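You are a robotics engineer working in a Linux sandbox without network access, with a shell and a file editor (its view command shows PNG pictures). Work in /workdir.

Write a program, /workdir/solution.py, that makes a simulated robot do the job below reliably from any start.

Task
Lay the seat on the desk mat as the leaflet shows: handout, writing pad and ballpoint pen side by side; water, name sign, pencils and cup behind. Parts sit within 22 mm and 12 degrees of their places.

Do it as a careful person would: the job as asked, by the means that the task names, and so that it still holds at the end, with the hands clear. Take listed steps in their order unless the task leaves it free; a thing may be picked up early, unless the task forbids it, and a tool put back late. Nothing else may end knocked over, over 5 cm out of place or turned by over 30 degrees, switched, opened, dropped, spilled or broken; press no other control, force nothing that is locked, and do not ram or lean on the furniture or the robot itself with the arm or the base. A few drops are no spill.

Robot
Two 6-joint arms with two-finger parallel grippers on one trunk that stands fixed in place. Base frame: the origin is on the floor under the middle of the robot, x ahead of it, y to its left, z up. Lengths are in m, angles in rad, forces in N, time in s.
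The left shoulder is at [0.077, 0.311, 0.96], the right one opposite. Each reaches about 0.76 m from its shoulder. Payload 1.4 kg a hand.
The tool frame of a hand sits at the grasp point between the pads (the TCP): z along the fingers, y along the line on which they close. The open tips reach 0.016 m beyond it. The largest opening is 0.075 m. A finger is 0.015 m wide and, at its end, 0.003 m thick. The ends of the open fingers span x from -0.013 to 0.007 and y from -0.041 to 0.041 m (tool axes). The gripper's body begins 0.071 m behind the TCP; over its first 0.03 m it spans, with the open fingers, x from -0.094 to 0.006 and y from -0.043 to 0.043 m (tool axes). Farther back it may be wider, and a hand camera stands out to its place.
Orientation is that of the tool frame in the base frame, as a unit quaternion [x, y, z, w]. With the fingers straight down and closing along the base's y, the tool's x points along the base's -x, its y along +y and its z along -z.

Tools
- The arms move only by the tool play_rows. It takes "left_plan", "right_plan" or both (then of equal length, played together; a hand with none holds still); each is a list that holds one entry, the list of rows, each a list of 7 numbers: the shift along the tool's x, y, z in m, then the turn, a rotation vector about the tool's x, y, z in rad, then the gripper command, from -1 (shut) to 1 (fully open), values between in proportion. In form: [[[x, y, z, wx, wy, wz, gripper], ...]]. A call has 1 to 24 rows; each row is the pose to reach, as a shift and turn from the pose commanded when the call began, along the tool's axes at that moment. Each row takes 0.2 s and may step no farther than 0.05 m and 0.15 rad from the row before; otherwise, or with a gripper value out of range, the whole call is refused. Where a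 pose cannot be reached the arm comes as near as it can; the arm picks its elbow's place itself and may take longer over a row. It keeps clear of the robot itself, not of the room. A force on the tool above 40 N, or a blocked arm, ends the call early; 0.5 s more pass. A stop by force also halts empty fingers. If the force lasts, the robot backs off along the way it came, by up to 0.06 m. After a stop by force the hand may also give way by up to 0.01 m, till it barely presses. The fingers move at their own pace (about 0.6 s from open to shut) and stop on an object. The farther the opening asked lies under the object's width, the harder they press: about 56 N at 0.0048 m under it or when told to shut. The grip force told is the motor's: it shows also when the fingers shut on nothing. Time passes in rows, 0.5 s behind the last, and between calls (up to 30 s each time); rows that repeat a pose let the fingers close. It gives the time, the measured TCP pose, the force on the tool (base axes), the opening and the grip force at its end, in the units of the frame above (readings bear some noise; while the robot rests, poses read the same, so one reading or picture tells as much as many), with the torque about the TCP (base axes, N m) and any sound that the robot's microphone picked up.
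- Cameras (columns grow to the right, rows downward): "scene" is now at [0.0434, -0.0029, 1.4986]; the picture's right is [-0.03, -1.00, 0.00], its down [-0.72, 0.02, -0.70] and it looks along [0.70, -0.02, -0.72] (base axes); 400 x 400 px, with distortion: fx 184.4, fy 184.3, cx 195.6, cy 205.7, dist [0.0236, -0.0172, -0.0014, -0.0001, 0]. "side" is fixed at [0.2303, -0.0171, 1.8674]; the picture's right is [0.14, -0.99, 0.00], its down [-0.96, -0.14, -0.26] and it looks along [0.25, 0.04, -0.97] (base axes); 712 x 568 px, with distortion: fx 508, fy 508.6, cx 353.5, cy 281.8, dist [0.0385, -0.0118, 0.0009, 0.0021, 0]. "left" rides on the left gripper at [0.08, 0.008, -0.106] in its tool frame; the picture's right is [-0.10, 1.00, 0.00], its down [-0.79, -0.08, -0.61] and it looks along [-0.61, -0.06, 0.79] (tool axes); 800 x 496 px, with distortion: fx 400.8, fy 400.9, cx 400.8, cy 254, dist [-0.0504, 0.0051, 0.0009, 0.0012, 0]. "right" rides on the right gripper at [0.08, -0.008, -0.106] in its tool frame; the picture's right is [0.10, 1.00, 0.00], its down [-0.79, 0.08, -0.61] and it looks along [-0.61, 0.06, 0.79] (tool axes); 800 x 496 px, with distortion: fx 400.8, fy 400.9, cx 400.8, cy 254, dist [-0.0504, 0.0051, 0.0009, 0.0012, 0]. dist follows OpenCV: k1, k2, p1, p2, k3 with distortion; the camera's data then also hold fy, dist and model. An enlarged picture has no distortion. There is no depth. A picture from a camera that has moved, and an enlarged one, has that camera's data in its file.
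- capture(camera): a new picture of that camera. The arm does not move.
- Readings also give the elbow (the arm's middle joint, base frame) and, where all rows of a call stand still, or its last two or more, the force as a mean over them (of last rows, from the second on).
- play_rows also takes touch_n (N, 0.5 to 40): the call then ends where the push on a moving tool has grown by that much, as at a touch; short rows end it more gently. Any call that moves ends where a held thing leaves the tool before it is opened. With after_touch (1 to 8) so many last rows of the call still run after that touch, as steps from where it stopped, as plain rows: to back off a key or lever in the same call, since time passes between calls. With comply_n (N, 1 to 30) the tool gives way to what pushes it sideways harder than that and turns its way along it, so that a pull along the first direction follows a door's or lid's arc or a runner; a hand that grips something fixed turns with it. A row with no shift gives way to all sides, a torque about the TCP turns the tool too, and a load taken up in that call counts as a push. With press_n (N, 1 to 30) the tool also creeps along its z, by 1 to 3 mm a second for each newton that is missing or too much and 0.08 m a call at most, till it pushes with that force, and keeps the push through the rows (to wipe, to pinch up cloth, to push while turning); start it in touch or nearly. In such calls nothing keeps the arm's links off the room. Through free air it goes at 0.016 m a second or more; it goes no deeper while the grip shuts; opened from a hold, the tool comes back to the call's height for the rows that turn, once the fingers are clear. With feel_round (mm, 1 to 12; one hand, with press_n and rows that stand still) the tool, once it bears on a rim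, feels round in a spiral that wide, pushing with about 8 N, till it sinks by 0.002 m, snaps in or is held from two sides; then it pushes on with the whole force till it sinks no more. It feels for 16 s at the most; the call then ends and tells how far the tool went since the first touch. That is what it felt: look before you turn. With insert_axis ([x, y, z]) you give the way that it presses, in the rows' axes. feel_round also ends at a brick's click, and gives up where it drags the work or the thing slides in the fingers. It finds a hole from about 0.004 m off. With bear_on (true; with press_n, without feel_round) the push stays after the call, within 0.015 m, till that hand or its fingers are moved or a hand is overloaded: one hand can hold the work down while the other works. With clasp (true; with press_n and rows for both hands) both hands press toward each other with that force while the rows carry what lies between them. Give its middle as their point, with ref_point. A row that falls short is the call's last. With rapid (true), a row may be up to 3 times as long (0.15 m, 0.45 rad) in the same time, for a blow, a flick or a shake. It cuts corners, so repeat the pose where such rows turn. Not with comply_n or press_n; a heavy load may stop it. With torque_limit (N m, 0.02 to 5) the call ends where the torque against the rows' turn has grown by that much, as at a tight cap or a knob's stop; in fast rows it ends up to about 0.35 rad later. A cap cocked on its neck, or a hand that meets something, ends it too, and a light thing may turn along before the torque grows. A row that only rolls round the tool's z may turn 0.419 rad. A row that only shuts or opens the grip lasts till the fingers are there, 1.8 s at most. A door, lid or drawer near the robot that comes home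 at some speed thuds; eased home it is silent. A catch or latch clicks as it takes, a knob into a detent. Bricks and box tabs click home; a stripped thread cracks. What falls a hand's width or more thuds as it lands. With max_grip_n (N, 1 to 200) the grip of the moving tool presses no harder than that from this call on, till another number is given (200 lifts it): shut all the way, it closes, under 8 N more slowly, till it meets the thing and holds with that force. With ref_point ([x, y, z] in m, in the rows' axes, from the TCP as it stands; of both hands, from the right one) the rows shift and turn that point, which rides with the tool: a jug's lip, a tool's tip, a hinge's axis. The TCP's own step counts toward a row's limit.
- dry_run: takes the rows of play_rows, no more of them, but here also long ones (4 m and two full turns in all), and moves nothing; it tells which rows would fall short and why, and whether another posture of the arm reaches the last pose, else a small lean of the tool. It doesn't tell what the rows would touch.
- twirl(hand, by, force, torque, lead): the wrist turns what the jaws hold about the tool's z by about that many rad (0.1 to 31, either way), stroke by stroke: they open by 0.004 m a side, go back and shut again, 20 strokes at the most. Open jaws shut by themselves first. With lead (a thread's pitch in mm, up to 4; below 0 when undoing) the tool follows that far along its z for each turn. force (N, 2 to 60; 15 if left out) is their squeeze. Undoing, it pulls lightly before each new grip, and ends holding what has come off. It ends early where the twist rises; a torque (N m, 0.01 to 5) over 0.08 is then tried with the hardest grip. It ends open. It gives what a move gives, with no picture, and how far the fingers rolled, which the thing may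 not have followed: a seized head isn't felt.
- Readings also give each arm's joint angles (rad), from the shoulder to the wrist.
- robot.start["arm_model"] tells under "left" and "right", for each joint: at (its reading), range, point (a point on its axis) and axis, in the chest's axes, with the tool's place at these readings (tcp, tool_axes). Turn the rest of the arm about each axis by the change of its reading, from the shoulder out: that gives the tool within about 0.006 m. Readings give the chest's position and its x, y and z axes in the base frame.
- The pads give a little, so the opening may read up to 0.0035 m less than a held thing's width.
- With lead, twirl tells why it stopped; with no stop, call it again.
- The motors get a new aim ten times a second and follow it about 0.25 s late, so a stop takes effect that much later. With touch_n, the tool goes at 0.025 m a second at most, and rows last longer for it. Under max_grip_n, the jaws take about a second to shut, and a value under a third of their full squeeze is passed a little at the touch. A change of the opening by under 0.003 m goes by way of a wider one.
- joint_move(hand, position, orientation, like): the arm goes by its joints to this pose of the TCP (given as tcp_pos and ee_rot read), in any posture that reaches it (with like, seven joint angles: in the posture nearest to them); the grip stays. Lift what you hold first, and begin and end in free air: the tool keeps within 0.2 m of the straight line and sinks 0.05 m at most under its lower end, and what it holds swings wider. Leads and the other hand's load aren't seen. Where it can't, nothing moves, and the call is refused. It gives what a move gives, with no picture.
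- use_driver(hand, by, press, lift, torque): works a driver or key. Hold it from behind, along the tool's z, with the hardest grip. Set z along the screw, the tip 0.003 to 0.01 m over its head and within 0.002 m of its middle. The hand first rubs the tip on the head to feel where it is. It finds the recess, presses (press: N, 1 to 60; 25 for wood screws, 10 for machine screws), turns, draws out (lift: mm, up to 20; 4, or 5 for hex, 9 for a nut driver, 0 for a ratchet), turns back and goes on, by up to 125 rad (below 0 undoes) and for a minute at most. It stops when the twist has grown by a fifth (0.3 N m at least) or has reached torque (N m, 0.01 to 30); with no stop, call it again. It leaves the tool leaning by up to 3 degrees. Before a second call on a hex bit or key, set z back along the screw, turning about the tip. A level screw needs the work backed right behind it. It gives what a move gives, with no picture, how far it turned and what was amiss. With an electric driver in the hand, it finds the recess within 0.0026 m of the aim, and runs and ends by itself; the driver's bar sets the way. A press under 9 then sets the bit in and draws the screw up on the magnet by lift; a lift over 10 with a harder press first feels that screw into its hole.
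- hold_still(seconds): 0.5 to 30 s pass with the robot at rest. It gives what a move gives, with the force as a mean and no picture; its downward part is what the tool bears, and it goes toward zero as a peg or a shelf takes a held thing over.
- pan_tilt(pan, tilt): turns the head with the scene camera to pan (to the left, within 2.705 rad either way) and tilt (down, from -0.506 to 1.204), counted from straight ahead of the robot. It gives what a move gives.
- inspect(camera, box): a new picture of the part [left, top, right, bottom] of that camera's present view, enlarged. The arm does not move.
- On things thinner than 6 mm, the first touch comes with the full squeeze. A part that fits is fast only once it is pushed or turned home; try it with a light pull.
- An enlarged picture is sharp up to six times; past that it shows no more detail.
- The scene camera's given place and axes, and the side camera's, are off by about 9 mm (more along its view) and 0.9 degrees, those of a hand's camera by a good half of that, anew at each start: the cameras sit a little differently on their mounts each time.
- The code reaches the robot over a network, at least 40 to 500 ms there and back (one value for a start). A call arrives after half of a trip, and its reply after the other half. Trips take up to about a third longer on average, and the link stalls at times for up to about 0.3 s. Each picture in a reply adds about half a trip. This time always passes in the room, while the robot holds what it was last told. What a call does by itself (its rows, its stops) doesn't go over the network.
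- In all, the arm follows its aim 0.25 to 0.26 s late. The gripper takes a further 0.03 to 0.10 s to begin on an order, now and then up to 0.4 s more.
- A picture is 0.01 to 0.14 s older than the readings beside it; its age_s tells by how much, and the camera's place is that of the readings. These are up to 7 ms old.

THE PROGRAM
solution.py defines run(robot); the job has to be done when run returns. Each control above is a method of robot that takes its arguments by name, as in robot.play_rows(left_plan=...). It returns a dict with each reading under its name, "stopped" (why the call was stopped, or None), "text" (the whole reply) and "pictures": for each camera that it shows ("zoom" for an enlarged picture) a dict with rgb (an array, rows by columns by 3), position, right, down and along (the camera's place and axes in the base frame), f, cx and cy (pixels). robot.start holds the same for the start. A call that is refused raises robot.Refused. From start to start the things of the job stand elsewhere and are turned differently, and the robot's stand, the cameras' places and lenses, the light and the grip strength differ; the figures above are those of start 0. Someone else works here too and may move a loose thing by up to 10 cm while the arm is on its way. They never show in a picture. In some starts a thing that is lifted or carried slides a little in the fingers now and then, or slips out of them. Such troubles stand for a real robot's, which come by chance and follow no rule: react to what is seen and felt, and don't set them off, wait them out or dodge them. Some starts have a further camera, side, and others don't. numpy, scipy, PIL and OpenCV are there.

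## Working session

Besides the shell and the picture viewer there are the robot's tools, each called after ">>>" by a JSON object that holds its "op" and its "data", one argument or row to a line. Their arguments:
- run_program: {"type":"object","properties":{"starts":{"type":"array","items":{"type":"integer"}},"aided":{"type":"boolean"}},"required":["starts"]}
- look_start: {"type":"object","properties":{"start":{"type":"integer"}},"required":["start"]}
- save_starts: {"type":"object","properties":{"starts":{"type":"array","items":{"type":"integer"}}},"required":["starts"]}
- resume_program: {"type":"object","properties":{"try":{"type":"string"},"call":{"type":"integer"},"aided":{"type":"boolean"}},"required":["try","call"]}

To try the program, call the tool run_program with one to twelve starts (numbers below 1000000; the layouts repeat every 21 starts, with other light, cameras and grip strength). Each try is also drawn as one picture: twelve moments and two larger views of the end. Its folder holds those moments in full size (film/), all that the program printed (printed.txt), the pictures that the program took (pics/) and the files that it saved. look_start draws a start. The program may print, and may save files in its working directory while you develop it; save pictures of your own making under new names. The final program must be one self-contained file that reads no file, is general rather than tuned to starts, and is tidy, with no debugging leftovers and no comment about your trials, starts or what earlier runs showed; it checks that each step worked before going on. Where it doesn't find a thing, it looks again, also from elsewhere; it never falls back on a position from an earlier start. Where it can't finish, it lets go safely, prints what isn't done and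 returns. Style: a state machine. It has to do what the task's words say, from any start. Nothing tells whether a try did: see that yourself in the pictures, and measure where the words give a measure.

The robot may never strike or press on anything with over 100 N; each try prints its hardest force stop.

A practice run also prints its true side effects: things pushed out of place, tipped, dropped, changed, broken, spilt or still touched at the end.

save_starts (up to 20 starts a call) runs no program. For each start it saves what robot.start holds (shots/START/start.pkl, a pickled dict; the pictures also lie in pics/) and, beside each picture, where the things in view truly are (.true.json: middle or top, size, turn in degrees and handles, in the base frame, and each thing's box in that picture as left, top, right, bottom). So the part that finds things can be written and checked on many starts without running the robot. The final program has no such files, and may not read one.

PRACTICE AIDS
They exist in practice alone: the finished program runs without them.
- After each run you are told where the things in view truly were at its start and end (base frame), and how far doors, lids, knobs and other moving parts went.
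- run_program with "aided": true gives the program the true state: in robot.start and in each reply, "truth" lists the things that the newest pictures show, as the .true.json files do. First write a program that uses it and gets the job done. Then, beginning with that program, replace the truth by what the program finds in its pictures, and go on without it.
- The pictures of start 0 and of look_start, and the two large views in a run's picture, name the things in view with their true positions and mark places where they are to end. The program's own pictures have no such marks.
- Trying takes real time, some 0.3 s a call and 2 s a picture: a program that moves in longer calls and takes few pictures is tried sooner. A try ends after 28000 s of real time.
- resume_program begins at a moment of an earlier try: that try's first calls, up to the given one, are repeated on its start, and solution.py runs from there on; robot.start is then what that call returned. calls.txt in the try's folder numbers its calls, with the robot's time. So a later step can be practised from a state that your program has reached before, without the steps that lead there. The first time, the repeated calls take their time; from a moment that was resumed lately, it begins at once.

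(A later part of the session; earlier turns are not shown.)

```bash
cd /workdir && cat src/60_things.py src/20_shapes.py
```

```text
# ---------------------------------------------------------------- the things of the job

UPRIGHT, LYING, FLAT = np.eye(4), turn("y", 90 * DEG), turn("x", 90 * DEG)
HALF_TURNS, ANY_TURN = np.array([0, np.pi]), np.arange(0, 360, 15) * DEG
MAT_TOP = 3


def at(x, y, z=MAT_TOP, yaw=0):
    return pose(np.array([x, y, z]) * MM) @ turn("z", yaw * DEG)


def grip(x, low, heading, tilt):
    """The tool, tilted from straight down toward the heading, with its tips at x and their lowest corner at low."""
    tool = turn("z", heading * DEG) @ turn("y", np.pi - tilt * DEG)
    tips = carry(tool, np.array([(6.5, 0, 16), (-4.8, 0, 16), (0, 0, 8)]) * MM)
    return pose((x * MM - tips[2, 0], -tips[2, 1], low * MM - tips[:2, 2].min())) @ tool


@dataclass(eq=False)
class Grips:
    """Ways to hold a thing: tool poses in its frame, their costs, the opening to come with and the width to meet."""
    tools: np.ndarray
    costs: np.ndarray
    opening: float
    width: tuple


def grips(choices, opening, width):
    tools, costs = zip(*choices)
    return Grips(np.array(tools), np.array(costs), opening * MM, np.array(width) * MM)


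@dataclass(eq=False)
class Berth:
    """A slot, hole or rest on a host, and the play (a twist) that a thing has in it."""
    host: "Thing"
    local: np.ndarray
    play: tuple
    depth: float

    @property
    def pose(self):
        return self.host.pose @ self.local


@dataclass(eq=False)
class Thing:
    name: str
    shape: Shape
    place: np.ndarray = None        # where it belongs on the mat ...
    seats: tuple = ()               # ... or the berths that it belongs in
    stock: tuple = ()
    grips: tuple = ()
    squeeze: float = 25.0
    least_gap: float = 0.0          # how far the jaws may shut on it
    attitudes: tuple = (UPRIGHT,)
    spins: np.ndarray = (0.0,)      # turns about its own z that leave it the same
    yaws: np.ndarray = tuple(ANY_TURN)
    pose: np.ndarray = None
    berth: Berth = None
    attempts: int = 0
    set_down: bool = False

    @property
    def middle(self):
        return carry(self.pose, self.shape.middle)

    @property
    def is_sheet(self):
        return self.shape in (HANDOUT, PAD)

    @property
    def final_pose(self):
        return self.seats[0].host.place @ self.seats[0].local if self.seats else self.place

    @property
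    def is_round(self):
        return len(self.spins) > 2

    def is_within(self, shift, angle):
        """Whether the thing is no farther than this from its place on the mat, and turned by no more."""
        if self.is_round or self.attitudes[0] is LYING:
            turned_by = np.arccos(np.clip(self.pose[:3, 2] @ self.place[:3, 2], -1, 1))
        else:
            turned_by = apart(self.pose, self.place @ turn("z", np.array(self.spins)))[1].min()
        return turned_by < angle and norm((self.middle - carry(self.place, self.shape.middle))[:2]) < shift

    def solids(self, T=None):
        T = self.pose if T is None else T
        return [] if T is None else [solid.at(T) for solid in self.shape.solids]

    def standing(self, attitude):
        """The attitude, with the thing's middle over the origin and its underside at height zero."""
        middle = carry(attitude, self.shape.middle) * (attitude is not UPRIGHT)
        return pose((-middle[0], -middle[1], -carry(attitude, self.shape.corners)[:, 2].min())) @ attitude


def things_of_the_job():
    """The two supports, and the parts in the leaflet's order."""
    tilts, fine = range(-20, 61, 5), np.arange(0, 360, 5) * DEG
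    board = Thing("serving board", BOARD, yaws=np.arange(-30, 31, 5) * DEG)
    sorter = Thing("paper sorter", SORTER, yaws=board.yaws)

    def sheet(name, shape, y):
        half = shape.middle[2] / MM
        slot = Berth(sorter, at(0, SORTER_SLOTS[name], 82) @ inv(FLAT) @ pose(-shape.middle),
                     (0.03, 0, 0.005, 0.08, 0, 0), 0.04)
        edge = [(at(x, -68, half) @ FLAT @ turn("y", np.pi - tilt * DEG), abs(x) / 60 + abs(tilt) / 60)
                for x in range(-80, 21, 20) for tilt in range(-20, 51, 10)]
        return Thing(name, shape, at(-40, y), stock=(slot,), grips=(grips(edge, 26, (0.4, 8)),), squeeze=35.0)

    def rod(stations, low, leans, cost):
        return [(inv(LYING) @ grip(z, low, heading, tilt), cost(z, heading, tilt))
                for z in stations for heading, tilt in leans]

    both_ways = list(itertools.product((0, 180), range(-20, 56, 5)))
    pen = Thing("pen", PEN, at(-40, -175, MAT_TOP + 5.8) @ LYING @ pose(-PEN.middle), attitudes=(LYING,), yaws=fine,
                stock=(Berth(board, at(80, 41, 19.5) @ LYING @ pose(-PEN.middle), (0, 0.005, 0.012, 0.05, 0, 0), 0.01),),
                grips=(grips(rod((45, 55, 65, 75), -4.5, both_ways, lambda z, _, tilt: abs(z - 68) / 40 + abs(tilt) / 60),
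                             26, (7, 13)),), squeeze=15.0)
    foot = Thing("sign foot", FOOT, at(120, 55, yaw=90), spins=HALF_TURNS, yaws=ANY_TURN[:12],
                 grips=(grips([(grip(x, 5, 0, tilt), abs(x) / 60 + abs(tilt) / 100)
                               for x in range(-45, 46, 15) for tilt in tilts], 54, (31, 38)),))
    plate = Thing("name plate", PLATE, spins=HALF_TURNS, attitudes=(FLAT,), squeeze=35.0,
                  seats=(Berth(foot, at(0, 0, 8), (0.03, 0.002, 0, 0.15, 0, 0), 0.014),),
                  stock=(Berth(sorter, at(0, SORTER_SLOTS["plate"], 8), (0.03, 0.004, 0, 0.12, 0, 0), 0.035),),
                  grips=(grips([(grip(x, 54, 0, tilt), abs(x) / 80 + abs(tilt) / 100)
                                for x in range(-66, 67, 22) for tilt in range(-30, 61, 10)], 26, (0.4, 5)),))
    bottle = Thing("bottle", BOTTLE, at(120, 177), spins=ANY_TURN, attitudes=(UPRIGHT, LYING), squeeze=30.0,
                   grips=(grips([(grip(0, 118, 0, tilt), abs(tilt - 30) / 100) for tilt in range(0, 91, 10)], 56, (26, 33)),
                          grips([(at(0, 0, z) @ turn("y", np.pi - tilt * DEG), 0.3)
                                 for z in (62, 86) for tilt in range(50, 141, 5)], 72, (44, 53))))
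    block = Thing("pencil block", BLOCK, at(120, -70, yaw=90), spins=HALF_TURNS, yaws=ANY_TURN[:12],
                  grips=tuple(grips([(grip(0, low, heading, tilt), abs(tilt) / 100 + (low - 10) / 15 + heading / 300)
                                     for low in (10, 18) for tilt in tilts], width + 19, (width - 5, width + 2))
                              for heading, width in ((0, 30), (90, 56))))
    lean = (0, 0, 0, 0.14, 0.14, 0)
    stand = tuple(Berth(sorter, at(x, y, 8), lean, 0.035) for x, y in SORTER_HOLES)
    holes = tuple(Berth(block, at(x, 0, 6), lean, 0.028) for x in (-14, 14))
    shaft = grips([(at(0, 0, z) @ turn("y", np.pi - tilt * DEG) @ at(0, 0, -7), abs(z - 80) / 60 + abs(tilt - 55) / 60)
                   for z in (65, 80, 95, 110) for tilt in range(20, 81, 5)], 22, (3.5, 9))
    fallen = grips(rod((75, 95, 115), -2.5, both_ways, lambda z, _, tilt: 1 + abs(z - 80) / 60), 22, (3.5, 9))
    pencils = [Thing(name, PENCIL, seats=holes, stock=stand, grips=(shaft, fallen), spins=ANY_TURN, attitudes=(LYING,),
                     yaws=fine) for name in ("first pencil", "second pencil")]
    flats = [(heading, tilt, 0) for heading in (-150, -30, 0, 30, 150, 180) for tilt in tilts]
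    flats += [(side * heading, tilt, 1) for side in (-1, 1) for heading, clear_of_handle in ((60, tilts[8:]), (120, tilts[:13]))
              for tilt in clear_of_handle]
    holder = Thing("cup holder", HOLDER, at(117, -150, yaw=-90), squeeze=15.0,
                   grips=(grips([(grip(0, 21, heading, tilt), cost + abs(tilt) / 100) for heading, tilt, cost in flats],
                                75, (60, 69)),))
    cup = Thing("cup", CUP, seats=(Berth(holder, at(0, 0, 3), (0.005, 0.005, 0.005, 0, 0, 0), 0.034),),
                spins=ANY_TURN, squeeze=3.5, least_gap=57 * MM, attitudes=(UPRIGHT, turn("y", 82 * DEG)),
                grips=(grips([(grip(0, 61, 0, tilt), abs(tilt - 20) / 100) for tilt in range(0, 76, 5)], 75, (58.5, 71)),))
    return [board, sorter], [sheet("handout", HANDOUT, 112), sheet("pad", PAD, -62), pen, foot, plate, bottle, block,
                             *pencils, holder, cup]


class World:
    """Where everything is, as last seen."""

    FOUND = 0.55

    def __init__(self):
        self.supports, self.parts = things_of_the_job()
        self.things = self.supports + self.parts
        self.bare_spots = np.zeros((0, 3))

    def solids(self, *without):
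        """The bulk of all other things; one that has not been seen may still be in its stock."""
        solids = []
        for thing in (thing for thing in self.things if thing not in without):
            presumed = [berth.pose for berth in thing.stock if berth.host.pose is not None and len(thing.stock) == 1]
            solids += [solid for T in (presumed if thing.pose is None else [thing.pose]) for solid in thing.solids(T)]
        return solids

    def riders(self, host):
        return [part for part in self.parts if part.berth and part.berth.host is host]

    def vacant(self, berths, thing):
        taken = [other.berth for other in self.parts if other is not thing]
        return [berth for berth in berths if berth.host.pose is not None and berth not in taken]

    def floors(self, without=None):
        """The flat solids that things may stand on."""
        flat = [thing for thing in self.things if thing.shape.radius > 0.1 and thing.berth is None]
        return MAT.solids + [solid for thing in flat if thing is not without for solid in thing.solids()[:1]]

    def heights(self, points, without=None):
        height = np.zeros(points.shape[:-1])
        for floor in self.floors(without):
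            inside = floor.distance(points * [1, 1, 0] + floor.corners.mean(0) * UP) < 0
            height[inside] = np.maximum(height[inside], floor.high[2])
        return height

    def rested(self, thing, T):
        """The pose in which the thing comes to rest from T: in the nearest attitude, and tilted if it is on an edge."""
        attitude = min(thing.attitudes, key=lambda R: abs(R[2, 2] - T[2, 2]))
        axis = int(abs(attitude[2, 0]) > 0.5) * 2
        level = turn("z", yaw_of(T, axis) - yaw_of(attitude, axis)) @ thing.standing(attitude)
        centre = (carry(T, thing.shape.middle) - carry(level, thing.shape.middle)) * [1, 1, 0]
        if thing in self.supports:
            return pose(centre) @ level
        if thing.is_sheet:
            return pose(centre + MAT_TOP * MM * UP) @ level
        under = carry(level, thing.shape.edge)
        under = under[under[:, 2] < MM]
        slopes = grid(*[np.linspace(-0.2, 0.2, 41)] * 2)
        needed = (self.heights(under + centre) - slopes @ under[:, :2].T).max(1)
        best = np.argmin(needed + 0.003 * norm(slopes))
        return from_twist([*centre[:2], needed[best], slopes[best, 1], -slopes[best, 0], 0]) @ level

    def fit(self, thing, views, T, berth):
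        """Fit the thing near T, either in a berth or resting freely."""
        shape, others = thing.shape, self.solids(thing)
        others += [solid for part in self.parts if part.pose is None for slot in part.stock if slot.host is thing
                   for solid in part.solids(T @ slot.local)]
        if berth:
            play = np.array(berth.play)
            return fit_shape(shape, T, views, others, T, play, play + np.repeat([0.3 * MM, 0.003], 3))
        is_round, reach = thing.is_round and T[2, 2] > 0.7, 0.008 + 0.08 * shape.radius
        search = np.array([reach, reach, 0, 0, 0, 0 if is_round else min(1.5 * reach / shape.radius, 0.5)])
        sigma = np.array([0.01, 0.01, 0.1 * MM, 0.3 * MM / shape.radius, 0.3 * MM / shape.radius, search[5] + 1e-4])
        for scale in (1, 0.3):
            T = self.rested(thing, T)
            frame = pose(T[:3, 3] if T[2, 2] > 0.7 else carry(T, shape.middle))
            fit = fit_shape(shape, T, views, others, frame, scale * search, sigma)
            T = fit.pose
        if T[2, 2] > 0.7 and shape.radius < 0.1 and fit.edges < 0.92:
            tipping = np.array([0.004, 0.004, 0, 0.15, min(0.15, 0.008 / shape.corners[:, 0].max()), 0])
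            tipped = fit_shape(shape, T, views, others, T @ pose(1.6 * shape.middle * UP), tipping, sigma + tipping)
            if tipped.quality > fit.quality + 0.04:
                return tipped
        return fit

    def is_another(self, thing, T):
        """Whether what would be the thing at T is part of something else."""
        spots = carry(T, thing.shape.spot)[::3, None]
        return np.mean(clearance(spots, 0, self.solids(thing, *self.supports)) < 2 * MM) > 0.65

    def find(self, thing, view, area=WORK_AREA):
        """Look for the thing where it was, in its berths, and then all over the area."""
        def best_of(guesses):
            fits = [(self.fit(thing, [view], T, berth), berth) for T, berth in guesses]
            fits = [(fit, berth) for fit, berth in fits if not self.is_another(thing, fit.pose)]
            return max(fits, key=lambda pair: pair[0].quality * (1.15 if pair[1] else 1), default=(Fit(None), None))

        def anywhere():
            alike = self.solids(thing, *[other for other in self.things if other.shape.key != thing.shape.key])
            alike += [skin.at(other.pose) for other in self.parts if other is not thing and other.pose is not None
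                      for skin in other.shape.skins if skin.colour == "wine"]
            for attitude in thing.attitudes:
                yaws = np.array(thing.yaws[:1] if thing.is_round and attitude is UPRIGHT else thing.yaws)
                start = raised(thing.standing(attitude), 2 * MM)
                yield from ((T, None) for T in likely_poses(thing.shape, start, yaws, view, alike, area))

        berths = [(berth.pose, berth) for berth in self.vacant(thing.seats + thing.stock, thing)]
        last = [] if thing.pose is None else [(thing.pose, thing.berth)]
        best, best_berth = Fit(None), None
        for guesses in (last, berths, anywhere()) if thing.berth else (last + berths, anywhere()):
            fit, berth = best_of(guesses)
            if fit.quality > best.quality + 0.05:
                best, best_berth = fit, berth
            if best.quality > 0.66:
                break
        if best.quality > self.FOUND:
            thing.pose, thing.berth = best.pose, best_berth
            if thing.is_sheet and not best_berth:
                thing.pose = self.rested(thing, best.pose)
        return best

    def survey(self, view, held=()):
        """Bring all things but those held up to date from the view, and return those that it does not show."""
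        spots = grid(np.arange(-0.14, 0.04, 0.03), np.arange(-0.6, -0.24, 0.03), [0])
        colours = view.sample(view.project(spots[:, None] + grid(*[np.linspace(-0.035, 0.035, 8)] * 2, [0])))
        self.bare_spots = spots[np.ptp(colours, axis=1).max(1) < 0.45]
        hosts_first = sorted(self.things, key=lambda thing: (thing in self.parts, bool(thing.seats), -thing.shape.radius))
        unsure = [thing for thing in hosts_first if thing not in held and self.find(thing, view).quality < 0.75]
        return [thing for thing in unsure if self.find(thing, view).quality <= self.FOUND]
# ---------------------------------------------------------------- what the things look like

# Ranges of brightness, red over green and blue over green: logarithms, relative to the table.
COLOURS = {
    "any": [(-9, 9), (-9, 9), (-9, 9)],
    "mat": [(-2.4, -0.35), (-0.35, 0.03), (0.0, 0.4)],
    "walnut": [(-2.1, -0.45), (0.09, 0.28), (-0.16, 0.02)],
    "oak": [(-1.9, -0.05), (0.13, 0.29), (-0.36, -0.13)],
    "red": [(-1.6, -0.1), (0.42, 1.3), (-0.32, 0.08)],
    "wine": [(-1.6, -0.1), (0.2, 1.0), (-0.15, 0.12)],
    "blue": [(-1.7, -0.1), (-0.9, -0.28), (0.25, 0.52)],
    "water": [(-0.5, 0.3), (-0.15, -0.06), (0.06, 0.14)],
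    "white": [(-0.6, 0.9), (-0.04, 0.06), (-0.02, 0.1)],
    "black": [(-2.6, -0.7), (-0.04, 0.08), (-0.07, 0.08)],
}
COLOUR_NAMES = list(COLOURS)
COLOUR_RANGES = np.array(list(COLOURS.values()), np.float32)


class Shape:
    """A thing's look (coloured convex skins, round holes) and its bulk (solids).

    Edge points carry the normals of their two faces, so that any view can tell
    which of them are outline and which are visible creases. The key colour is the one to search for.
    """

    def __init__(self, skins, solids=None, holes=(), spacing=4 * MM, creases=True, contrast=0.15, key=None):
        self.skins, self.solids, self.contrast = skins, solids or skins, contrast
        self.key = COLOUR_NAMES.index(key or skins[0].colour)
        self.corners = corners = np.vstack([skin.corners for skin in skins])
        self.middle = (corners.min(0) + corners.max(0)) / 2
        self.radius = norm(corners - self.middle).max()
        edges, spots = [], []
        for skin in skins:
            hull = ConvexHull(skin.corners)
            colour = COLOUR_NAMES.index(skin.colour or "any")
            edges += [(*edge, colour) for edge in self._edge_points(hull, spacing, creases)]
            spots += [(spot, normal, colour) for spot, normal in self._face_points(hull, 1.5 * spacing)
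                      if all(other.distance(spot + 0.1 * MM * normal) > 0 for other in skins)]
        for x, radius, z in holes:
            for point in ring(radius, z, 16):
                edges.append((point + [x * MM, 0, 0], unit(np.cross(UP, point)), UP, UP, True, 0))
        self.edge, self.tangent, self.face_a, self.face_b, self.sharp, self.edge_colour = map(np.array, zip(*edges))
        self.spot, self.spot_normal, self.spot_colour = map(np.array, zip(*spots))
        points = np.vstack([corners, self.edge, self.spot])
        self.cloud = points[np.unique(points // (20 * MM), axis=0, return_index=True)[1]]

    @staticmethod
    def _edge_points(hull, spacing, creases):
        rng = np.random.default_rng(0)
        for face, neighbours in enumerate(hull.neighbors):
            for corner, other in enumerate(neighbours):
                a, b = hull.equations[[face, other], :3]
                if other > face and a @ b < 0.9999:
                    start, end = hull.points[np.delete(hull.simplices[face], corner)]
                    count = int(norm(end - start) / spacing + rng.random())
                    for t in (np.arange(count) + 0.5) / max(count, 1):
                        yield start + t * (end - start), unit(end - start), a, b, creases and a @ b < 0.6

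    @staticmethod
    def _face_points(hull, spacing):
        corners = hull.points[hull.simplices]
        areas = np.cumsum(norm(np.cross(corners[:, 1] - corners[:, 0], corners[:, 2] - corners[:, 0])) / 2)
        faces = np.searchsorted(areas, np.arange(0, areas[-1], spacing ** 2))
        for face, weights in zip(faces, np.random.default_rng(0).dirichlet([1, 1, 1], len(faces))):
            yield weights @ corners[face], hull.equations[face, :3]


MAT = Shape([box((-165, 165), (-210, 210), (0, 3), "mat")], spacing=6 * MM, creases=False, contrast=0.6)
BOARD = Shape([box((-165, 165), (-60, 60), (0, 5), "oak")], spacing=6 * MM, creases=False)
BOARD.solids = BOARD.skins + [box((x - 5, x + 5), (27, 55), (5, 17)) for x in (35, 125)]
SORTER_SLOTS = {"handout": 80, "pad": 35, "plate": -10}
SORTER_HOLES = [(-92, -70), (-56, -70)]
SORTER = Shape([box((-110, 110), (-100, 100), (0, 8), "oak"), box((-106, -42), (-82, -58), (8, 43), "oak")],
               spacing=5 * MM)
SORTER.solids = SORTER.skins + [box((-75, 75), (y - 11, y + 11), (8, 43)) for y in SORTER_SLOTS.values()]
HANDOUT = Shape([box((-105, 105), (-74, 74), (0, 4), "white")], spacing=6 * MM, creases=False)
PAD = Shape([box((-105, 105), (-74, 74), (0, 5.8), "white"), box((88, 105), (-74, 74), (5.8, 6), "wine")],
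            [box((-105, 105), (-74, 74), (0, 6))], spacing=6 * MM, creases=False, key="wine")
PEN = Shape([turned([(3, 0), (3, 7)], "any", 16), turned([(5.3, 7), (5.3, 90)], "white", 16),
             turned([(5.8, 90), (5.8, 123)], "black", 16), turned([(4.6, 123), (0.8, 141)], "any", 16)],
            [turned([(5.5, 0), (5.5, 125), (1, 141)], sides=8)], spacing=3 * MM, creases=False, key="black")
FOOT = Shape([box((-60, 60), y, (0, 22), "walnut") for y in ((-18, -2.5), (2.5, 18))],
             [box((-60, 60), (-18, 18), (0, 22))])
PLATE = Shape([box((-80, 80), (-1.5, 1.5), (0, 80), "red")], creases=False)
BOTTLE = Shape([turned([(22, 0), (25, 4), (25, 46)], "water"), turned([(25.4, 46), (25.4, 59)], "blue"),
                turned([(25.4, 59), (25.4, 70)], "white"), turned([(25.4, 70), (25.4, 82)], "blue"),
                turned([(25, 82), (25, 92), (20, 107), (12.5, 117)], "water"),
                turned([(15.2, 120), (15.2, 133.5)], "white")],
               [turned([(25.4, 0), (25.4, 94), (14, 117)], sides=16), turned([(15.2, 117), (15.2, 134)], sides=12)],
               key="blue")
BLOCK = Shape([box((-28, 28), (-15, 15), (0, 34), "walnut")], holes=[(-14, 5.3, 34), (14, 5.3, 34)], spacing=3 * MM)
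PENCIL = Shape([turned([(3.6, 0), (3.6, 130)], "red", 16), turned([(3.6, 130), (0.4, 146)], "any", 16)],
               [turned([(3.6, 0), (3.6, 130), (0.4, 146)], sides=8)], spacing=3 * MM, creases=False)
HOLDER = Shape([turned([(28, 0), (33.2, 35.5), (32.2, 37.5)], "blue"),
                Solid([(x * MM, y * MM, z * MM) for y in (-3, 3) for x, z in
                       ((30, 8), (33, 33), (50, 33), (56, 29), (59, 21), (56, 13), (49, 8))], "blue")],
               creases=False)
CUP = Shape([turned([(24, 0), (29.3, 40)], "white"), turned([(29.3, 40), (32.4, 64)], "red"),
             turned([(32.4, 64), (34.4, 75.5)], "white")], [turned([(24, 0), (34.4, 76)])], key="red")
```

```bash
cd /workdir && cat src/40_arm.py src/50_eyes.py
```

```text
# ---------------------------------------------------------------- the arms

class Setback(Exception):
    """A step did not work; the job goes on with a fresh look."""


SHOULDER, UPPER_ARM, FOREARM, WRIST, HAND, ELBOW_BEND = 0.02, 0.264, 0.2522, 0.0739, (0.044, 0, 0.1664), 0.2401
JOINT_LOW = np.array([-2.0, -1.2, ELBOW_BEND + 0.27, -1.536, 0.035, -2.059])
JOINT_HIGH = np.array([1.7, 2.059, 2.85, 1.536, 3.107, 2.059])
JOINT_LEVERS = np.array([0.5, 0.45, 0.4, 0.3, 0.3, 0.3])
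REST = np.array([-1.25, -0.1, 1.75, 1.2, np.pi / 2, 0])
WORK_POSTURE = np.array([0, 0.7, 1.4, 0.5, np.pi / 2, 0])
WIDEST = 75 * MM
ROW_SHIFT, ROW_TURN, ROWS_PER_CALL = 0.045, 0.135, 24


def link_poses(side, q):
    """Shoulder, elbow, wrist and tool in the frame of the arm's foot."""
    q = np.moveaxis(q, -1, 0)
    shoulder = turn("z", -side * q[0]) @ pose((SHOULDER, 0, 0)) @ turn("y", q[1])
    elbow = shoulder @ pose(UPPER_ARM * UP) @ turn("y", q[2] - ELBOW_BEND)
    wrist = elbow @ pose(FOREARM * UP) @ turn("y", q[3] + ELBOW_BEND)
    tool = wrist @ pose(WRIST * UP) @ turn("x", side * (np.pi / 2 - q[4])) @ turn("z", -side * q[5]) @ pose(HAND)
    return shoulder, elbow, wrist, tool


def joint_angles(side, tool):
    """The inverse of link_poses, elbow up; a pose out of reach gives a straight elbow."""
    centre = carry(tool, -np.array(HAND))
    heading = np.arctan2(centre[..., 1], centre[..., 0])
    R = turn("z", -heading) @ tool
    pitch = np.arctan2(R[..., 0, 2], R[..., 2, 2]) % (2 * np.pi)
    out = norm(centre[..., :2]) - SHOULDER - WRIST * np.sin(pitch)
    up = centre[..., 2] - WRIST * np.cos(pitch)
    elbow = np.arccos(np.clip((out ** 2 + up ** 2 - UPPER_ARM ** 2 - FOREARM ** 2) / (2 * UPPER_ARM * FOREARM), -1, 1))
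    lean = np.arctan2(out, up) - np.arctan2(FOREARM * np.sin(elbow), UPPER_ARM + FOREARM * np.cos(elbow))
    return np.stack([-side * heading, lean, elbow + ELBOW_BEND, pitch - lean - elbow - ELBOW_BEND,
                     np.pi / 2 + side * np.arcsin(np.clip(R[..., 1, 2], -1, 1)),
                     -side * np.arctan2(R[..., 1, 0], R[..., 1, 1])], -1)


def weight_levers(side, q):
    """How far the hand sinks for each joint's turn, which is what makes that joint sag."""
    height = carry(link_poses(side, q[..., None, :] + 1e-4 * np.eye(7, 6))[3], (-0.044, 0, -0.1))[..., 2]
    return (height[..., 6:] - height[..., :6]) / 1e-4


def joint_room(q):
    return np.minimum(q - JOINT_LOW, JOINT_HIGH - q).min(-1)


def fingers(gap, *sections):
    """Both fingers between sections (z, x of the slanted edge, thickness at the straight edge)."""
    corners = np.array([corner for z, x, thick in sections
                        for corner in ((6.5, 0, z), (6.5, thick, z), (x, 0, z), (x, 2.7, z))]) * MM
    return [Solid((corners + [0, gap / 2, 0]) * [1, side, 1], "black") for side in (-1, 1)]


FINGER_SECTIONS = [(16, -4.8, 2.7), (-8, -24.4, 7), (-38, -65, 22), (-54, -94, 24)]
HAND_BODY = [box((-94, 6), (-43, 43), (-75, -54)), box((-74, -14), (-30, 30), (-195, -75)),
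             box((-14, 70), (-12, 12), (-114, -98)), box((65, 95), (-20, 20), (-122, -92))]
FINGER_BALLS = np.array([(4.5, 1.4, 14, 2.3), (-3, 1.4, 14, 2.3), (3, 2, 6, 3.5), (-9, 2, 6, 3.5), (2, 3, -5, 5),
                         (-17, 2, -5, 5), (0, 5, -18, 8), (-31, 3, -19, 7), (-3, 9, -33, 12), (-25, 6, -33, 10),
                         (-50, 4, -35, 9), (-5, 11, -48, 14), (-35, 8, -48, 12), (-78, 0, -49, 10)]) * MM
PALM_BALLS = np.array([(x, y, -66, 15) for x in (-82, -57, -31, -6) for y in (-31, 0, 31)]
                      + [(-44, 0, z, 33) for z in (-100, -133, -166)]
                      + [(x, 0, -106, 12) for x in (5, 30, 55)] + [(80, y, -107, 19) for y in (-8, 8)]) * MM
WRIST_BALLS = np.array([(0, -18, 0, 42), (0, 18, 0, 42), (-15, 0, 40, 42), (-52, 0, 74, 36), (10, 0, 74, 36)]) * MM
LINK_BALLS = np.array([(0, 0, z, 48) for z in (60, 125, 190, 255)]) * MM


def hand_balls(gap):
    """Rows of x, y, z and radius that fill the hand, in the tool frame."""
    return np.vstack([(FINGER_BALLS + [0, gap / 2, 0, 0]) * [1, side, 1, 1] for side in (-1, 1)] + [PALM_BALLS])


def hand_solids(gap):
    return [solid for k in range(3) for solid in fingers(gap, *FINGER_SECTIONS[k:k + 2])] + HAND_BODY


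class Arm:
    """One arm. Joint angles are those it reads (q) or was last sent to (aim); poses are true ones in the world."""

    def __init__(self, robot, name):
        self.robot, self.name = robot, name
        self.side = 1 if name == "left" else -1
        self.foot_on_robot = self.foot = pose((0.06, 0.3 * self.side, 0.96))
        self.offset, self.sag = np.zeros(6), np.zeros(6)
        self.opening = WIDEST
        self.read(robot.start)
        self.aim = self.q
        self.mount = inv(self.tool) @ stated_camera(robot.start["pictures"][name])
        self.table_colour = TABLE_GREY

    def read(self, reply):
        self.q = np.delete(reply[f"{self.name}_joint angles"], 2)
        self.gap = reply[f"{self.name}_finger_gap"]
        self.force = np.array(reply[f"{self.name}_contact_force"])

    def misreading(self, q):
        return self.offset + self.sag * weight_levers(self.side, q)

    def tool_at(self, q):
        return self.foot @ link_poses(self.side, q + self.misreading(q))[3]

    @property
    def tool(self):
        return self.tool_at(self.q)

    @property
    def lag(self):
        """How far the tool stays above its aim. The arm is soft, so this tells when it bears on something."""
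        return self.tool[2, 3] - self.tool_at(self.aim)[2, 3]

    def solve_roughly(self, tools):
        return joint_angles(self.side, inv(self.foot) @ tools) - self.misreading(WORK_POSTURE)

    def solve(self, tools):
        return joint_angles(self.side, inv(self.foot) @ tools) - self.misreading(self.solve_roughly(tools))

    def balls(self, q, in_hand):
        """Centres and radii of balls that fill the arm at these joint angles, with those given in the tool frame."""
        groups = (LINK_BALLS[1:], LINK_BALLS[:-1], WRIST_BALLS, in_hand)
        frames = link_poses(self.side, q + self.misreading(WORK_POSTURE))
        centres = [carry(self.foot @ frame, group[:, :3]) for frame, group in zip(frames, groups)]
        return np.concatenate(centres, -2), np.concatenate([group[:, 3] for group in groups])

    def solids(self):
        """The hand, then the wrist and the two links, as they stand."""
        shoulder, elbow, wrist, tool = (self.foot @ T for T in link_poses(self.side, self.q + self.misreading(self.q)))
        link = box((-40, 40), (-40, 40), (-35, 290))
        return ([solid.at(tool, MM) for solid in hand_solids(self.gap)]
                + [box((-80, 35), (-45, 45), (-35, 105)).at(wrist), link.at(elbow), link.at(shoulder)])

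    def call(self, control, **arguments):
        try:
            reply = getattr(self.robot, control)(**arguments)
        except self.robot.Refused as refusal:
            raise Setback(f"a move of the {self.name} arm was refused: {refusal}") from refusal
        self.read(reply)
        if reply["stopped"]:
            self.aim = self.q
            raise Setback(f"the {self.name} arm was stopped: {reply['stopped']}")

    def rest(self):
        self.call("hold_still", seconds=0.5)

    def anchor(self):
        """Give the robot the aim outright, since rows only tell it how the aim changes."""
        tool = self.foot_on_robot @ link_poses(self.side, self.aim)[3]
        self.call("joint_move", hand=self.name, position=tool[:3, 3].tolist(), like=np.insert(self.aim, 2, 0).tolist(),
                  orientation=Rotation.from_matrix(tool[:3, :3]).as_quat().tolist())

    def play(self, path, openings=None, **options):
        """Run through joint angles, one row each."""
        tools = link_poses(self.side, np.vstack([self.aim, path]))[3]
        jaws = np.clip(2 * (self.opening if openings is None else openings) / WIDEST - 1, -1, 1)
        rows = np.insert(to_twist(inv(tools[0]) @ tools[1:]), 6, jaws, axis=1)
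        self.call("play_rows", **{f"{self.name}_plan": [rows.tolist()]}, **options)
        self.aim = path[-1]

    def follow(self, waypoints, pace=1.0):
        """Move through joint angles at this share of the top speed, easing in and out of each call."""
        corners = np.vstack([self.aim, waypoints])
        fine = np.vstack([np.linspace(a, b, 40, endpoint=False) for a, b in zip(corners, corners[1:])] + [corners[-1]])
        tools = link_poses(self.side, fine)[3]
        shift, angle = apart(tools[:-1], tools[1:])
        rows = np.max([shift / ROW_SHIFT, angle / ROW_TURN, np.abs(np.diff(fine, axis=0)).max(1) / 0.2], 0) / pace
        calls = int(rows.sum() / (ROWS_PER_CALL - 2)) + 1
        count = int(rows.sum() / calls) + 3
        speed = np.tile(np.minimum(1, np.minimum(np.arange(count) + 1, count - np.arange(count)) / 3), calls)
        marks = np.cumsum(speed) / speed.sum() * rows.sum()
        for path in np.split(np.stack([np.interp(marks, np.r_[0, np.cumsum(rows)], joint) for joint in fine.T], 1), calls):
            self.play(path)

    def move(self, *tools, pace=0.4):
        """Move the tool in straight lines through the poses."""
        corners = [self.tool_at(self.aim), *tools]
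        path = self.solve(np.vstack([between(a, b, np.arange(1, 7) / 6) for a, b in zip(corners, corners[1:])]))
        if np.abs(np.diff(np.vstack([self.aim, path]), axis=0)).max() > 0.7:
            raise Setback(f"the {self.name} arm cannot go straight there")
        self.follow(np.clip(path, JOINT_LOW - [0, 0, 0.1, 0, 0, 0], JOINT_HIGH), pace)

    def open(self, opening, rows=3):
        self.opening = min(opening, WIDEST)
        self.play([self.aim] * rows, np.linspace(self.gap, self.opening, rows + 1)[1:])

    def shut(self, force, opening=0.0):
        self.opening = opening
        for _ in range(6):
            before = self.gap
            self.play([self.aim] * 2, max_grip_n=force)
            if abs(self.gap - before) < MM:
                break
# ---------------------------------------------------------------- the cameras

WORK_AREA = np.array([(-0.21, -0.68, 0.0), (0.25, 0.44, 0.14)])
TILE = 66


def fingertip_shape():
    shape = Shape(fingers(WIDEST, *FINGER_SECTIONS[:2]), spacing=0.8 * MM, creases=False)
    outer = shape.edge[:, 2] > (FINGER_SECTIONS[1][0] + 0.5) * MM
    for name in ("edge", "tangent", "face_a", "face_b", "sharp", "edge_colour"):
        setattr(shape, name, getattr(shape, name)[outer])
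    return shape


def whitener(information, shift, angle):
    """The matrix that turns a fit's pose error into standard deviations, which are at least those given."""
    spread = np.linalg.inv(information + np.eye(6)) + np.diag(np.repeat([shift, angle], 3) ** 2)
    return np.linalg.cholesky(np.linalg.inv(spread)).T


class Eyes:
    """Takes pictures and gives them as views of the world."""

    def __init__(self, robot, arms):
        self.robot, self.arms = robot, arms
        self.stand = self.overview = self.table_colour = None
        self.calibrations = {}

    def capture(self, camera):
        return self.robot.capture(camera=camera)["pictures"][camera]

    def enlarge(self, camera, corner, size):
        frame = [int(value) for value in (*corner, *(corner + size))]
        return self.robot.inspect(camera=camera, box=frame)["pictures"]["zoom"]

    def find_mat(self, pan, tilt):
        """Turn the head, and fix the world frame and the scene camera on the mat."""
        self.robot.pan_tilt(pan=pan, tilt=tilt)
        self.robot.hold_still(seconds=0.5)
        picture = self.capture("scene")
        view = View(picture, stated_camera(picture))
        mat = pose((0.5, 0, 0.75))
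        for step, counts in ((0.02, (10, 15, 2, 2)), (0.005, (5, 5, 4, 3))):
            shifts = grid(*[np.arange(-count, count + 1) for count in counts]) * step * [1, 1, 2, 5]
            mat = likeliest_mat(view, mat @ pose(shifts[:, :3]) @ turn("z", shifts[:, 3]), 0.8 * step)
        camera = inv(mat) @ view.camera
        self.table_colour = table_colour(picture, camera)
        self.overview = View(picture, camera, self.table_colour)
        close = self.scene_view(mat_border(30 * MM))
        locate_camera(close, [], 3 * DEG)
        fit = locate_camera(close, [], 0)
        self.overview.camera = close.camera
        mat = view.camera @ inv(close.camera)
        self.stand = inv(pose(mat[:3, 3]) @ turn("z", yaw_of(mat)))
        for arm in self.arms:
            arm.foot = self.stand @ arm.foot_on_robot
            self.calibrations[arm] = Calibration(arm)
        return fit.edges > 0.6 and fit.seen > 0.7

    def scene_view(self, points=None):
        """An enlarged view from the head that holds the points, or the whole work area."""
        if points is None:
            points = grid(*[np.linspace(low, high, count) for low, high, count in zip(*WORK_AREA, (9, 20, 2))])
        pixels = np.clip(self.overview.project(points), 0, self.overview.size - 1)
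        low, high = pixels.min(0), pixels.max(0)
        origin = (low + high - ((high - low) // TILE + 1) * TILE) / 2
        corners = np.clip(origin + np.unique((pixels - origin) // TILE, axis=0) * TILE, 0, self.overview.size - TILE - 2)
        picture = stitch([self.enlarge("scene", corner, TILE + 2) for corner in corners])
        return View(picture, self.overview.camera, self.table_colour, [s for arm in self.arms for s in arm.solids()])

    def hand_view(self, arm, about=None):
        """The view of a hand's camera, enlarged twice about a point if one is given."""
        arm.rest()
        blockers = arm.solids()[:6] + [s for other in self.arms if other is not arm for s in other.solids()]
        if about is None:
            picture = self.capture(arm.name)
        else:
            lens = View(self.robot.start["pictures"][arm.name], arm.tool @ arm.mount)
            picture = self.enlarge(arm.name, np.clip(lens.project(about) - lens.size / 4, 0, lens.size / 2), lens.size / 2)
        return View(picture, arm.tool @ arm.mount, arm.table_colour, blockers)


class Calibration:
    """How an arm and its camera truly stand, from pictures of its fingertips and of the mat."""

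    SPREAD = np.repeat([0.015, 0.006, 0.035, 0.035, 0.02, 0.02, 0.01, 0.01], 3)

    def __init__(self, arm):
        self.arm, self.foot, self.mount = arm, arm.foot, arm.mount
        self.mount_weight, self.sightings, self.knows_fingertips = np.eye(6) / 0.006, [], False

    def sight_fingertips(self, picture):
        """Fix the camera on the hand from a picture of the open fingers, and tell whether that is done."""
        if not self.knows_fingertips:
            view = View(picture, self.mount, self.arm.table_colour)
            fit = fit_shape(fingertip_shape(), np.eye(4), [view], [], view.camera, [0.018] * 3 + [0] * 3, [0.006] * 6)
            if fit.edges > 0.8:
                self.mount, self.knows_fingertips = inv(fit.pose) @ view.camera, True
                self.mount_weight = whitener(fit.information + np.eye(6) / 0.008 ** 2, 1e-4, 1e-4)
                self.update()
        return self.knows_fingertips

    def sight_mat(self, picture, others):
        arm, known = self.arm, len(self.sightings)
        view = View(picture, arm.tool @ arm.mount, arm.table_colour, arm.solids()[:6])
        locate_camera(view, others, (9 if known < 3 else 4) * DEG)
        fit = locate_camera(view, others, 0)
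        if fit.edges > 0.85 and fit.seen > 0.3:
            arm.table_colour = (known * arm.table_colour + table_colour(picture, view.camera)) / (known + 1)
            self.sightings.append((arm.q, view.camera, whitener(fit.information, 0.5 * MM, 0.001)))
            self.update()

    def misses(self, scaled):
        arm = self.arm
        foot, arm.offset, arm.sag, mount = (scaled * self.SPREAD).reshape(4, 6)
        arm.foot, arm.mount = self.foot @ from_twist(foot), self.mount @ from_twist(mount)
        return np.array([self.mount_weight @ mount] + [weight @ to_twist(inv(camera) @ arm.tool_at(q) @ arm.mount)
                                                       for q, camera, weight in self.sightings])

    def update(self):
        """Fit the arm's model to the sightings, and tell how many of them agree with it."""
        scaled = np.zeros(len(self.SPREAD))
        for loss in ("soft_l1", "cauchy"):
            scaled = least_squares(lambda x: np.r_[x, self.misses(x).ravel()], scaled, loss=loss, f_scale=2.5,
                                   max_nfev=12).x
        return np.sum(norm(self.misses(scaled)[1:]) < 7)

    def is_sound(self):
        return self.knows_fingertips and self.update() >= 6
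```

```bash
cd /workdir && cat dev/debug.py dev/p1.py dev/pall.sh dev/rp.py; cat dev/build.sh; ls runs | tail -30
```

```text
# ---- development only
import pickle as _pickle, time as _time, traceback as _tb
np.set_printoptions(suppress=True, linewidth=200, precision=1)
class _Recorder:
    def __init__(s, robot):
        s.r, s.Refused, s.start, s.log, s.t = robot, robot.Refused, robot.start, [], 0
        s.keep('start', {}, robot.start)
    def keep(s, name, kw, reply):
        if isinstance(reply, dict):
            s.t = reply.get('time', s.t)
            reply = dict(reply, pictures={k: {a: b for a, b in p.items() if a != 'rgb'} for k, p in reply.get('pictures', {}).items()})
        s.log.append((name, kw, reply))
    def __getattr__(s, name):
        def call(**kw):
            try: reply = getattr(s.r, name)(**kw)
            except s.Refused as e:
                s.keep(name, kw, str(e)); raise
            s.keep(name, kw, reply); return reply
        return call
_R = [None]
_LOG = []
import builtins as _b
def print(*a):
    _LOG.append(' '.join(map(str, a)))
def _mm(T): return (to_twist(T) * [1e3, 1e3, 1e3, 57.3, 57.3, 57.3]).round(1)
def _desc(T): return f'h{np.degrees(np.arctan2(-T[0,1],T[1,1])):.0f}t{np.degrees(np.arccos(-T[2,2])):.0f}'
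def _wrap(state):
    name = state.name.lower(); f = getattr(Job, name)
    def g(self):
        m = self.step; x = ''
        if name == 'push': x = f'{m.thing.name} {m.arm.name} {_desc(m.start)} {(m.start[:3,3]*1e3).round()}>{(m.end[:3,3]*1e3).round()} from {_mm(m.thing.pose)}'
        if name == 'carry': x = f'gap {m.arm.gap*1e3:.1f}'
        if name == 'search': x = ' '.join(t.name for t in self.wanted)
        if name == 'pick': x = f'{m.thing.name} {m.arm.name} {_desc(m.start.pose@m.hold)}>{_desc(m.end.pose@m.hold)} {m.end.kind.name} {(m.start.pose[:3,3]*1e3).round()}>{(m.end.pose[:3,3]*1e3).round()}'
        if name == 'choose':
            x = ' '.join('unseen:' + t.name for t in self.unseen)
            if isinstance(m, Move) and m.thing.pose is not None: x += f' off {((m.thing.middle - carry(tipped_up(m.end.pose, -LAY_ANGLE) if m.thing.is_sheet else m.end.pose, m.thing.shape.middle)) * 1e3).round()} {bool(m.thing.berth)}'
        if x or name not in ('look', 'choose', 'withdraw'): print(f'#{len(_R[0].log)} t{_R[0].t:.0f} {name} {x}')
        return f(self)
    setattr(Job, name, g)
for _s in State:
    if _s is not State.DONE: _wrap(_s)
_fit_shape = fit_shape
_SHAPES = {id(v): k for k, v in list(globals().items()) if isinstance(v, Shape)}
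_HOOK = [None]
def fit_shape(shape, T, views, others, frame, search, sigma):
    fit = _fit_shape(shape, T, views, others, frame, search, sigma)
    who = _tb.extract_stack(limit=2)[0].name
    if who not in ('fit', 'locate_camera'):
        print(f'   #{len(_R[0].log)} {who} {_SHAPES.get(id(shape))} {fit.edges:.2f}/{fit.colour:.2f}/{fit.seen:.2f}', _mm(inv(frame) @ fit.pose @ inv(T) @ frame))
        if _HOOK[0]: _HOOK[0](who, shape, T, views, others, frame, search, sigma, fit)
    return fit
_lag = Arm.lag.fget
def _l(self):
    print('   lag', _tb.extract_stack(limit=2)[0].name, ((self.tool - self.tool_at(self.aim))[:3, 3] * 1e3).round(1)); return _lag(self)
Arm.lag = property(_l)
_update = Calibration.update
def _u(self):
    n = _update(self)
    if _tb.extract_stack(limit=2)[0].name == 'is_sound': print('   agree', n, 'of', len(self.sightings), self.arm.offset * 1e3)
    return n
Calibration.update = _u
def run(robot):
    _R[0] = _Recorder(robot); _R.append(Job(_R[0]))
    try: _R[1].run()
    except Exception: print(_tb.format_exc())
    finally:
        if type(robot).__name__ != 'Replay': 
            _pickle.dump(_R[0].log, open('record.pkl', 'wb')); open('log.txt', 'w').write('\n'.join(_LOG) + '\n')
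            _b.print(sum(' recover' in l for l in _LOG), 'setbacks;', _LOG[-1][-200:])
        else: _b.print('\n'.join(_LOG))
from t8 import *
class R: pass
def setup(s):
    r=R(); r.start=pickle.load(open(f'shots/{s}/start.pkl','rb')); Tr,m=truth(s); arms=[Arm(r,h) for h in('left','right')]; W=World()
    for a in arms: a.foot=pose(-m)@a.foot_on_robot; a.q=REST.copy()
    for t in W.things:
        n=NM.get(t.name,t.name); T=nominal(n,Tr,m)[1]
        if t.stock: t.berth=t.stock[n=='pencil2']; t.pose=t.berth.pose
        else: t.pose=W.rested(t,T)
    W.bare_spots=grid(np.arange(-0.14, 0.04, 0.03), np.arange(-0.6, -0.48, 0.03), [0])
    return W,arms,Planner(W,arms,pose(-m)),m
def desc(T): return f'h{np.degrees(np.arctan2(-T[0,1],T[1,1])):.0f}t{np.degrees(np.arccos(-T[2,2])):.0f}'
def play(W,arms,P,tag):
    todo=list(W.parts); out=f'== {tag} '; t0=time.time(); foot=W.parts[3]
    for it in range(40):
        if not todo: break
        mv=P.next_step(todo); t=mv.thing if mv else todo[0]; n=NM.get(t.name,t.name)
        if not mv:
            out+=f'**{n} FAIL** '; t.pose=t.final_pose; t.berth=t.seats[0] if t.seats else None; todo.remove(t); continue
        if isinstance(mv,Push):
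            out+=f'PUSH {n}:{mv.arm.name[0].upper()} {desc(mv.start)} | '
            if mv.opening: W.parts[4].pose=W.parts[4].final_pose; t.pose=t.place; todo.remove(t)
            else: t.pose=W.rested(t,pose(t.pose[:3,3]+.3*(mv.end-mv.start)[:3,3])@turn('z',np.arctan2(-mv.start[0,1],mv.start[1,1])))
            continue
        a=mv.arm; A,B=mv.start.pose@mv.hold,mv.end.pose@mv.hold
        try:
            k=len(P.route(a,a.solve(hovering(A)),hand_balls(mv.grips.opening),P.obstacles(a),False)); a.q=a.solve(raised(A,mv.start.lift))
            k=len(P.route(a,a.solve(raised(B,mv.end.lift)),np.vstack([hand_balls(mv.grips.width[1]),np.c_[carry(inv(mv.hold),t.shape.cloud),np.zeros(len(t.shape.cloud))]]),P.obstacles(a,t),True))
        except Setback: k='NOROUTE'
        a.q=REST.copy(); t.pose,t.berth=mv.end.pose,mv.end.berth; lean=np.degrees(np.arccos(min(1,t.pose[2,2])))
        if t.is_sheet: t.pose=tipped_up(t.pose,-LAY_ANGLE)
        if t is foot: t.pose=W.rested(t,t.pose@at(0,-11*np.sin(lean*DEG),0))
        w=((t.pose[:2,3]-(t.place[:2,3] if mv.end.kind is Kind.PLACE and not t.seats else 0))*1e3).round().astype(int)
        out+=f'{n}:{a.name[0].upper()}'+(f' {desc(A)}>{desc(B)}' if os.environ.get('V') else '')+('' if mv.end.kind is Kind.PLACE else ' '+mv.end.kind.name)+(f' {w[0]},{w[1]}' if w.any() and not t.berth else '')+(f' y{np.degrees(yaw_of(t.pose))%180-90:.0f}' if n=='foot' and mv.end.kind is Kind.PLACE else '')+(f' lean{lean:.0f}' if n in('foot','plate') and lean>1 else '')+(f' {k}' if k=='NOROUTE' else '')+' | '
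        if mv.end.kind is Kind.PLACE:
            todo.remove(t)
            if n=='plate' and not foot.is_within(*SQUARELY): todo.insert(0,foot)
    return out+f'{round(time.time()-t0)} s'
if __name__=='__main__':
  for s in map(int,sys.argv[1:]):
    W,arms,P,m=setup(s); print(play(W,arms,P,f'{s} {m[:2]}'),flush=True)
cd /workdir; export OMP_NUM_THREADS=1; python dev/p1.py 0 1 2 3 4 5 6 7 8 9 > /tmp/pa.txt 2>&1 & python dev/p1.py 10 11 12 13 14 15 16 17 18 19 > /tmp/pb.txt 2>&1; wait; cat /tmp/pa.txt /tmp/pb.txt
"""replay a run with ITS OWN solution.py; dumps every logged fit + surveys to /tmp/fits/<run>/ for offline study"""
import glob,json,pickle,sys,os,io,contextlib,cv2,numpy as np
def pics(d):
    fs=sorted(glob.glob(d+'/pics/*.png'),key=lambda f:int(os.path.basename(f).split('_')[0]))
    return [f for f in fs if not os.path.basename(f).startswith('000')]
class Replay:
    replay=True
    class Refused(Exception): pass
    def __init__(s,d):
        s.log=pickle.load(open(d+'/record.pkl','rb')); s.i=1; s.files=iter(pics(d)); s.start=s.log[0][2]
        for k,p in s.start['pictures'].items(): p['rgb']=cv2.imread(f'{d}/pics/000_{k}.png')[...,::-1].copy()
    def __getattr__(s,name):
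        def call(**kw):
            n,k,r=s.log[s.i]; assert n==name,('diverged',s.i,n,name); s.i+=1
            if isinstance(r,str): raise s.Refused(r)
            return dict(r,pictures={c:dict(p,rgb=cv2.imread(next(s.files))[...,::-1].copy()) for c,p in r['pictures'].items()})
        return call
if __name__=='__main__':
  for run in sys.argv[1:]:
    d='/workdir/runs/'+run; out='/tmp/fits/'+run; os.system(f'rm -rf {out}; mkdir -p {out}')
    G={'__name__':'__main__'}; exec(compile(open(d+'/solution.py').read(),'solution.py','exec'),G); R=Replay(d); cnt=[0]
    def pv(v): return dict(vars(v),image=v.image.astype(np.float16),blockers=[vars(b) for b in v.blockers])
    def state():
        J=G['_R'][1]
        return dict(things={t.name:(t.pose,None if not t.berth else (t.seats+t.stock).index(t.berth)) for t in J.world.things},stand=J.eyes.stand,bare=J.world.bare_spots,
                    arms=[{k:v for k,v in vars(a).items() if k not in('robot',)} for a in J.arms])
    def dump(kind,**k): cnt[0]+=1; pickle.dump(dict(k,**state()),open(f'{out}/{R.i:04d}_{cnt[0]:03d}_{kind}.pkl','wb'))
    G['_HOOK'][0]=lambda who,shape,T,views,others,frame,search,sigma,fit: dump(f'{who}_{G["_SHAPES"].get(id(shape))}',shape=G['_SHAPES'].get(id(shape)),T=T,views=[pv(v) for v in views],others=[vars(o) for o in others],frame=frame,search=search,sigma=sigma,pose=fit.pose)
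    sv=G['World'].survey
    def survey(self,view,*a): dump('survey',views=[pv(view)]); return sv(self,view,*a)
    G['World'].survey=survey
    buf=io.StringIO()
    with contextlib.redirect_stdout(buf): G['run'](R)
    print(run,R.i,'of',len(R.log),'same' if buf.getvalue().strip()==open(d+('/log.txt' if os.path.exists(d+'/log.txt') else '/printed.txt')).read().strip() else buf.getvalue()[-200:])
#!/bin/sh
# usage: dev/build.sh [final]
cd /workdir
python - "$@" <<'P'
import glob,sys
parts=[open(f).read().strip('\n') for f in sorted(glob.glob('src/*.py'))]
if 'final' not in sys.argv: parts+=[open(f).read() for f in ['dev/debug.py']+sys.argv[1:]]
open('solution.py','w').write('\n\n\n'.join(parts)+'\n'); compile(open('solution.py').read(),'solution.py','exec')
P
002_start1
003_start0
004_start0
005_start0
006_start1009
006_start112
006_start16
006_start4
007_start1010
007_start112
007_start4
008_start15
008_start4
009_start21
009_start22
009_start23
009_start28
009_start29
009_start33
009_start37
009_start40
010_start23
011_start10
011_start14
012_start10
012_start9
013_start10
013_start9
```

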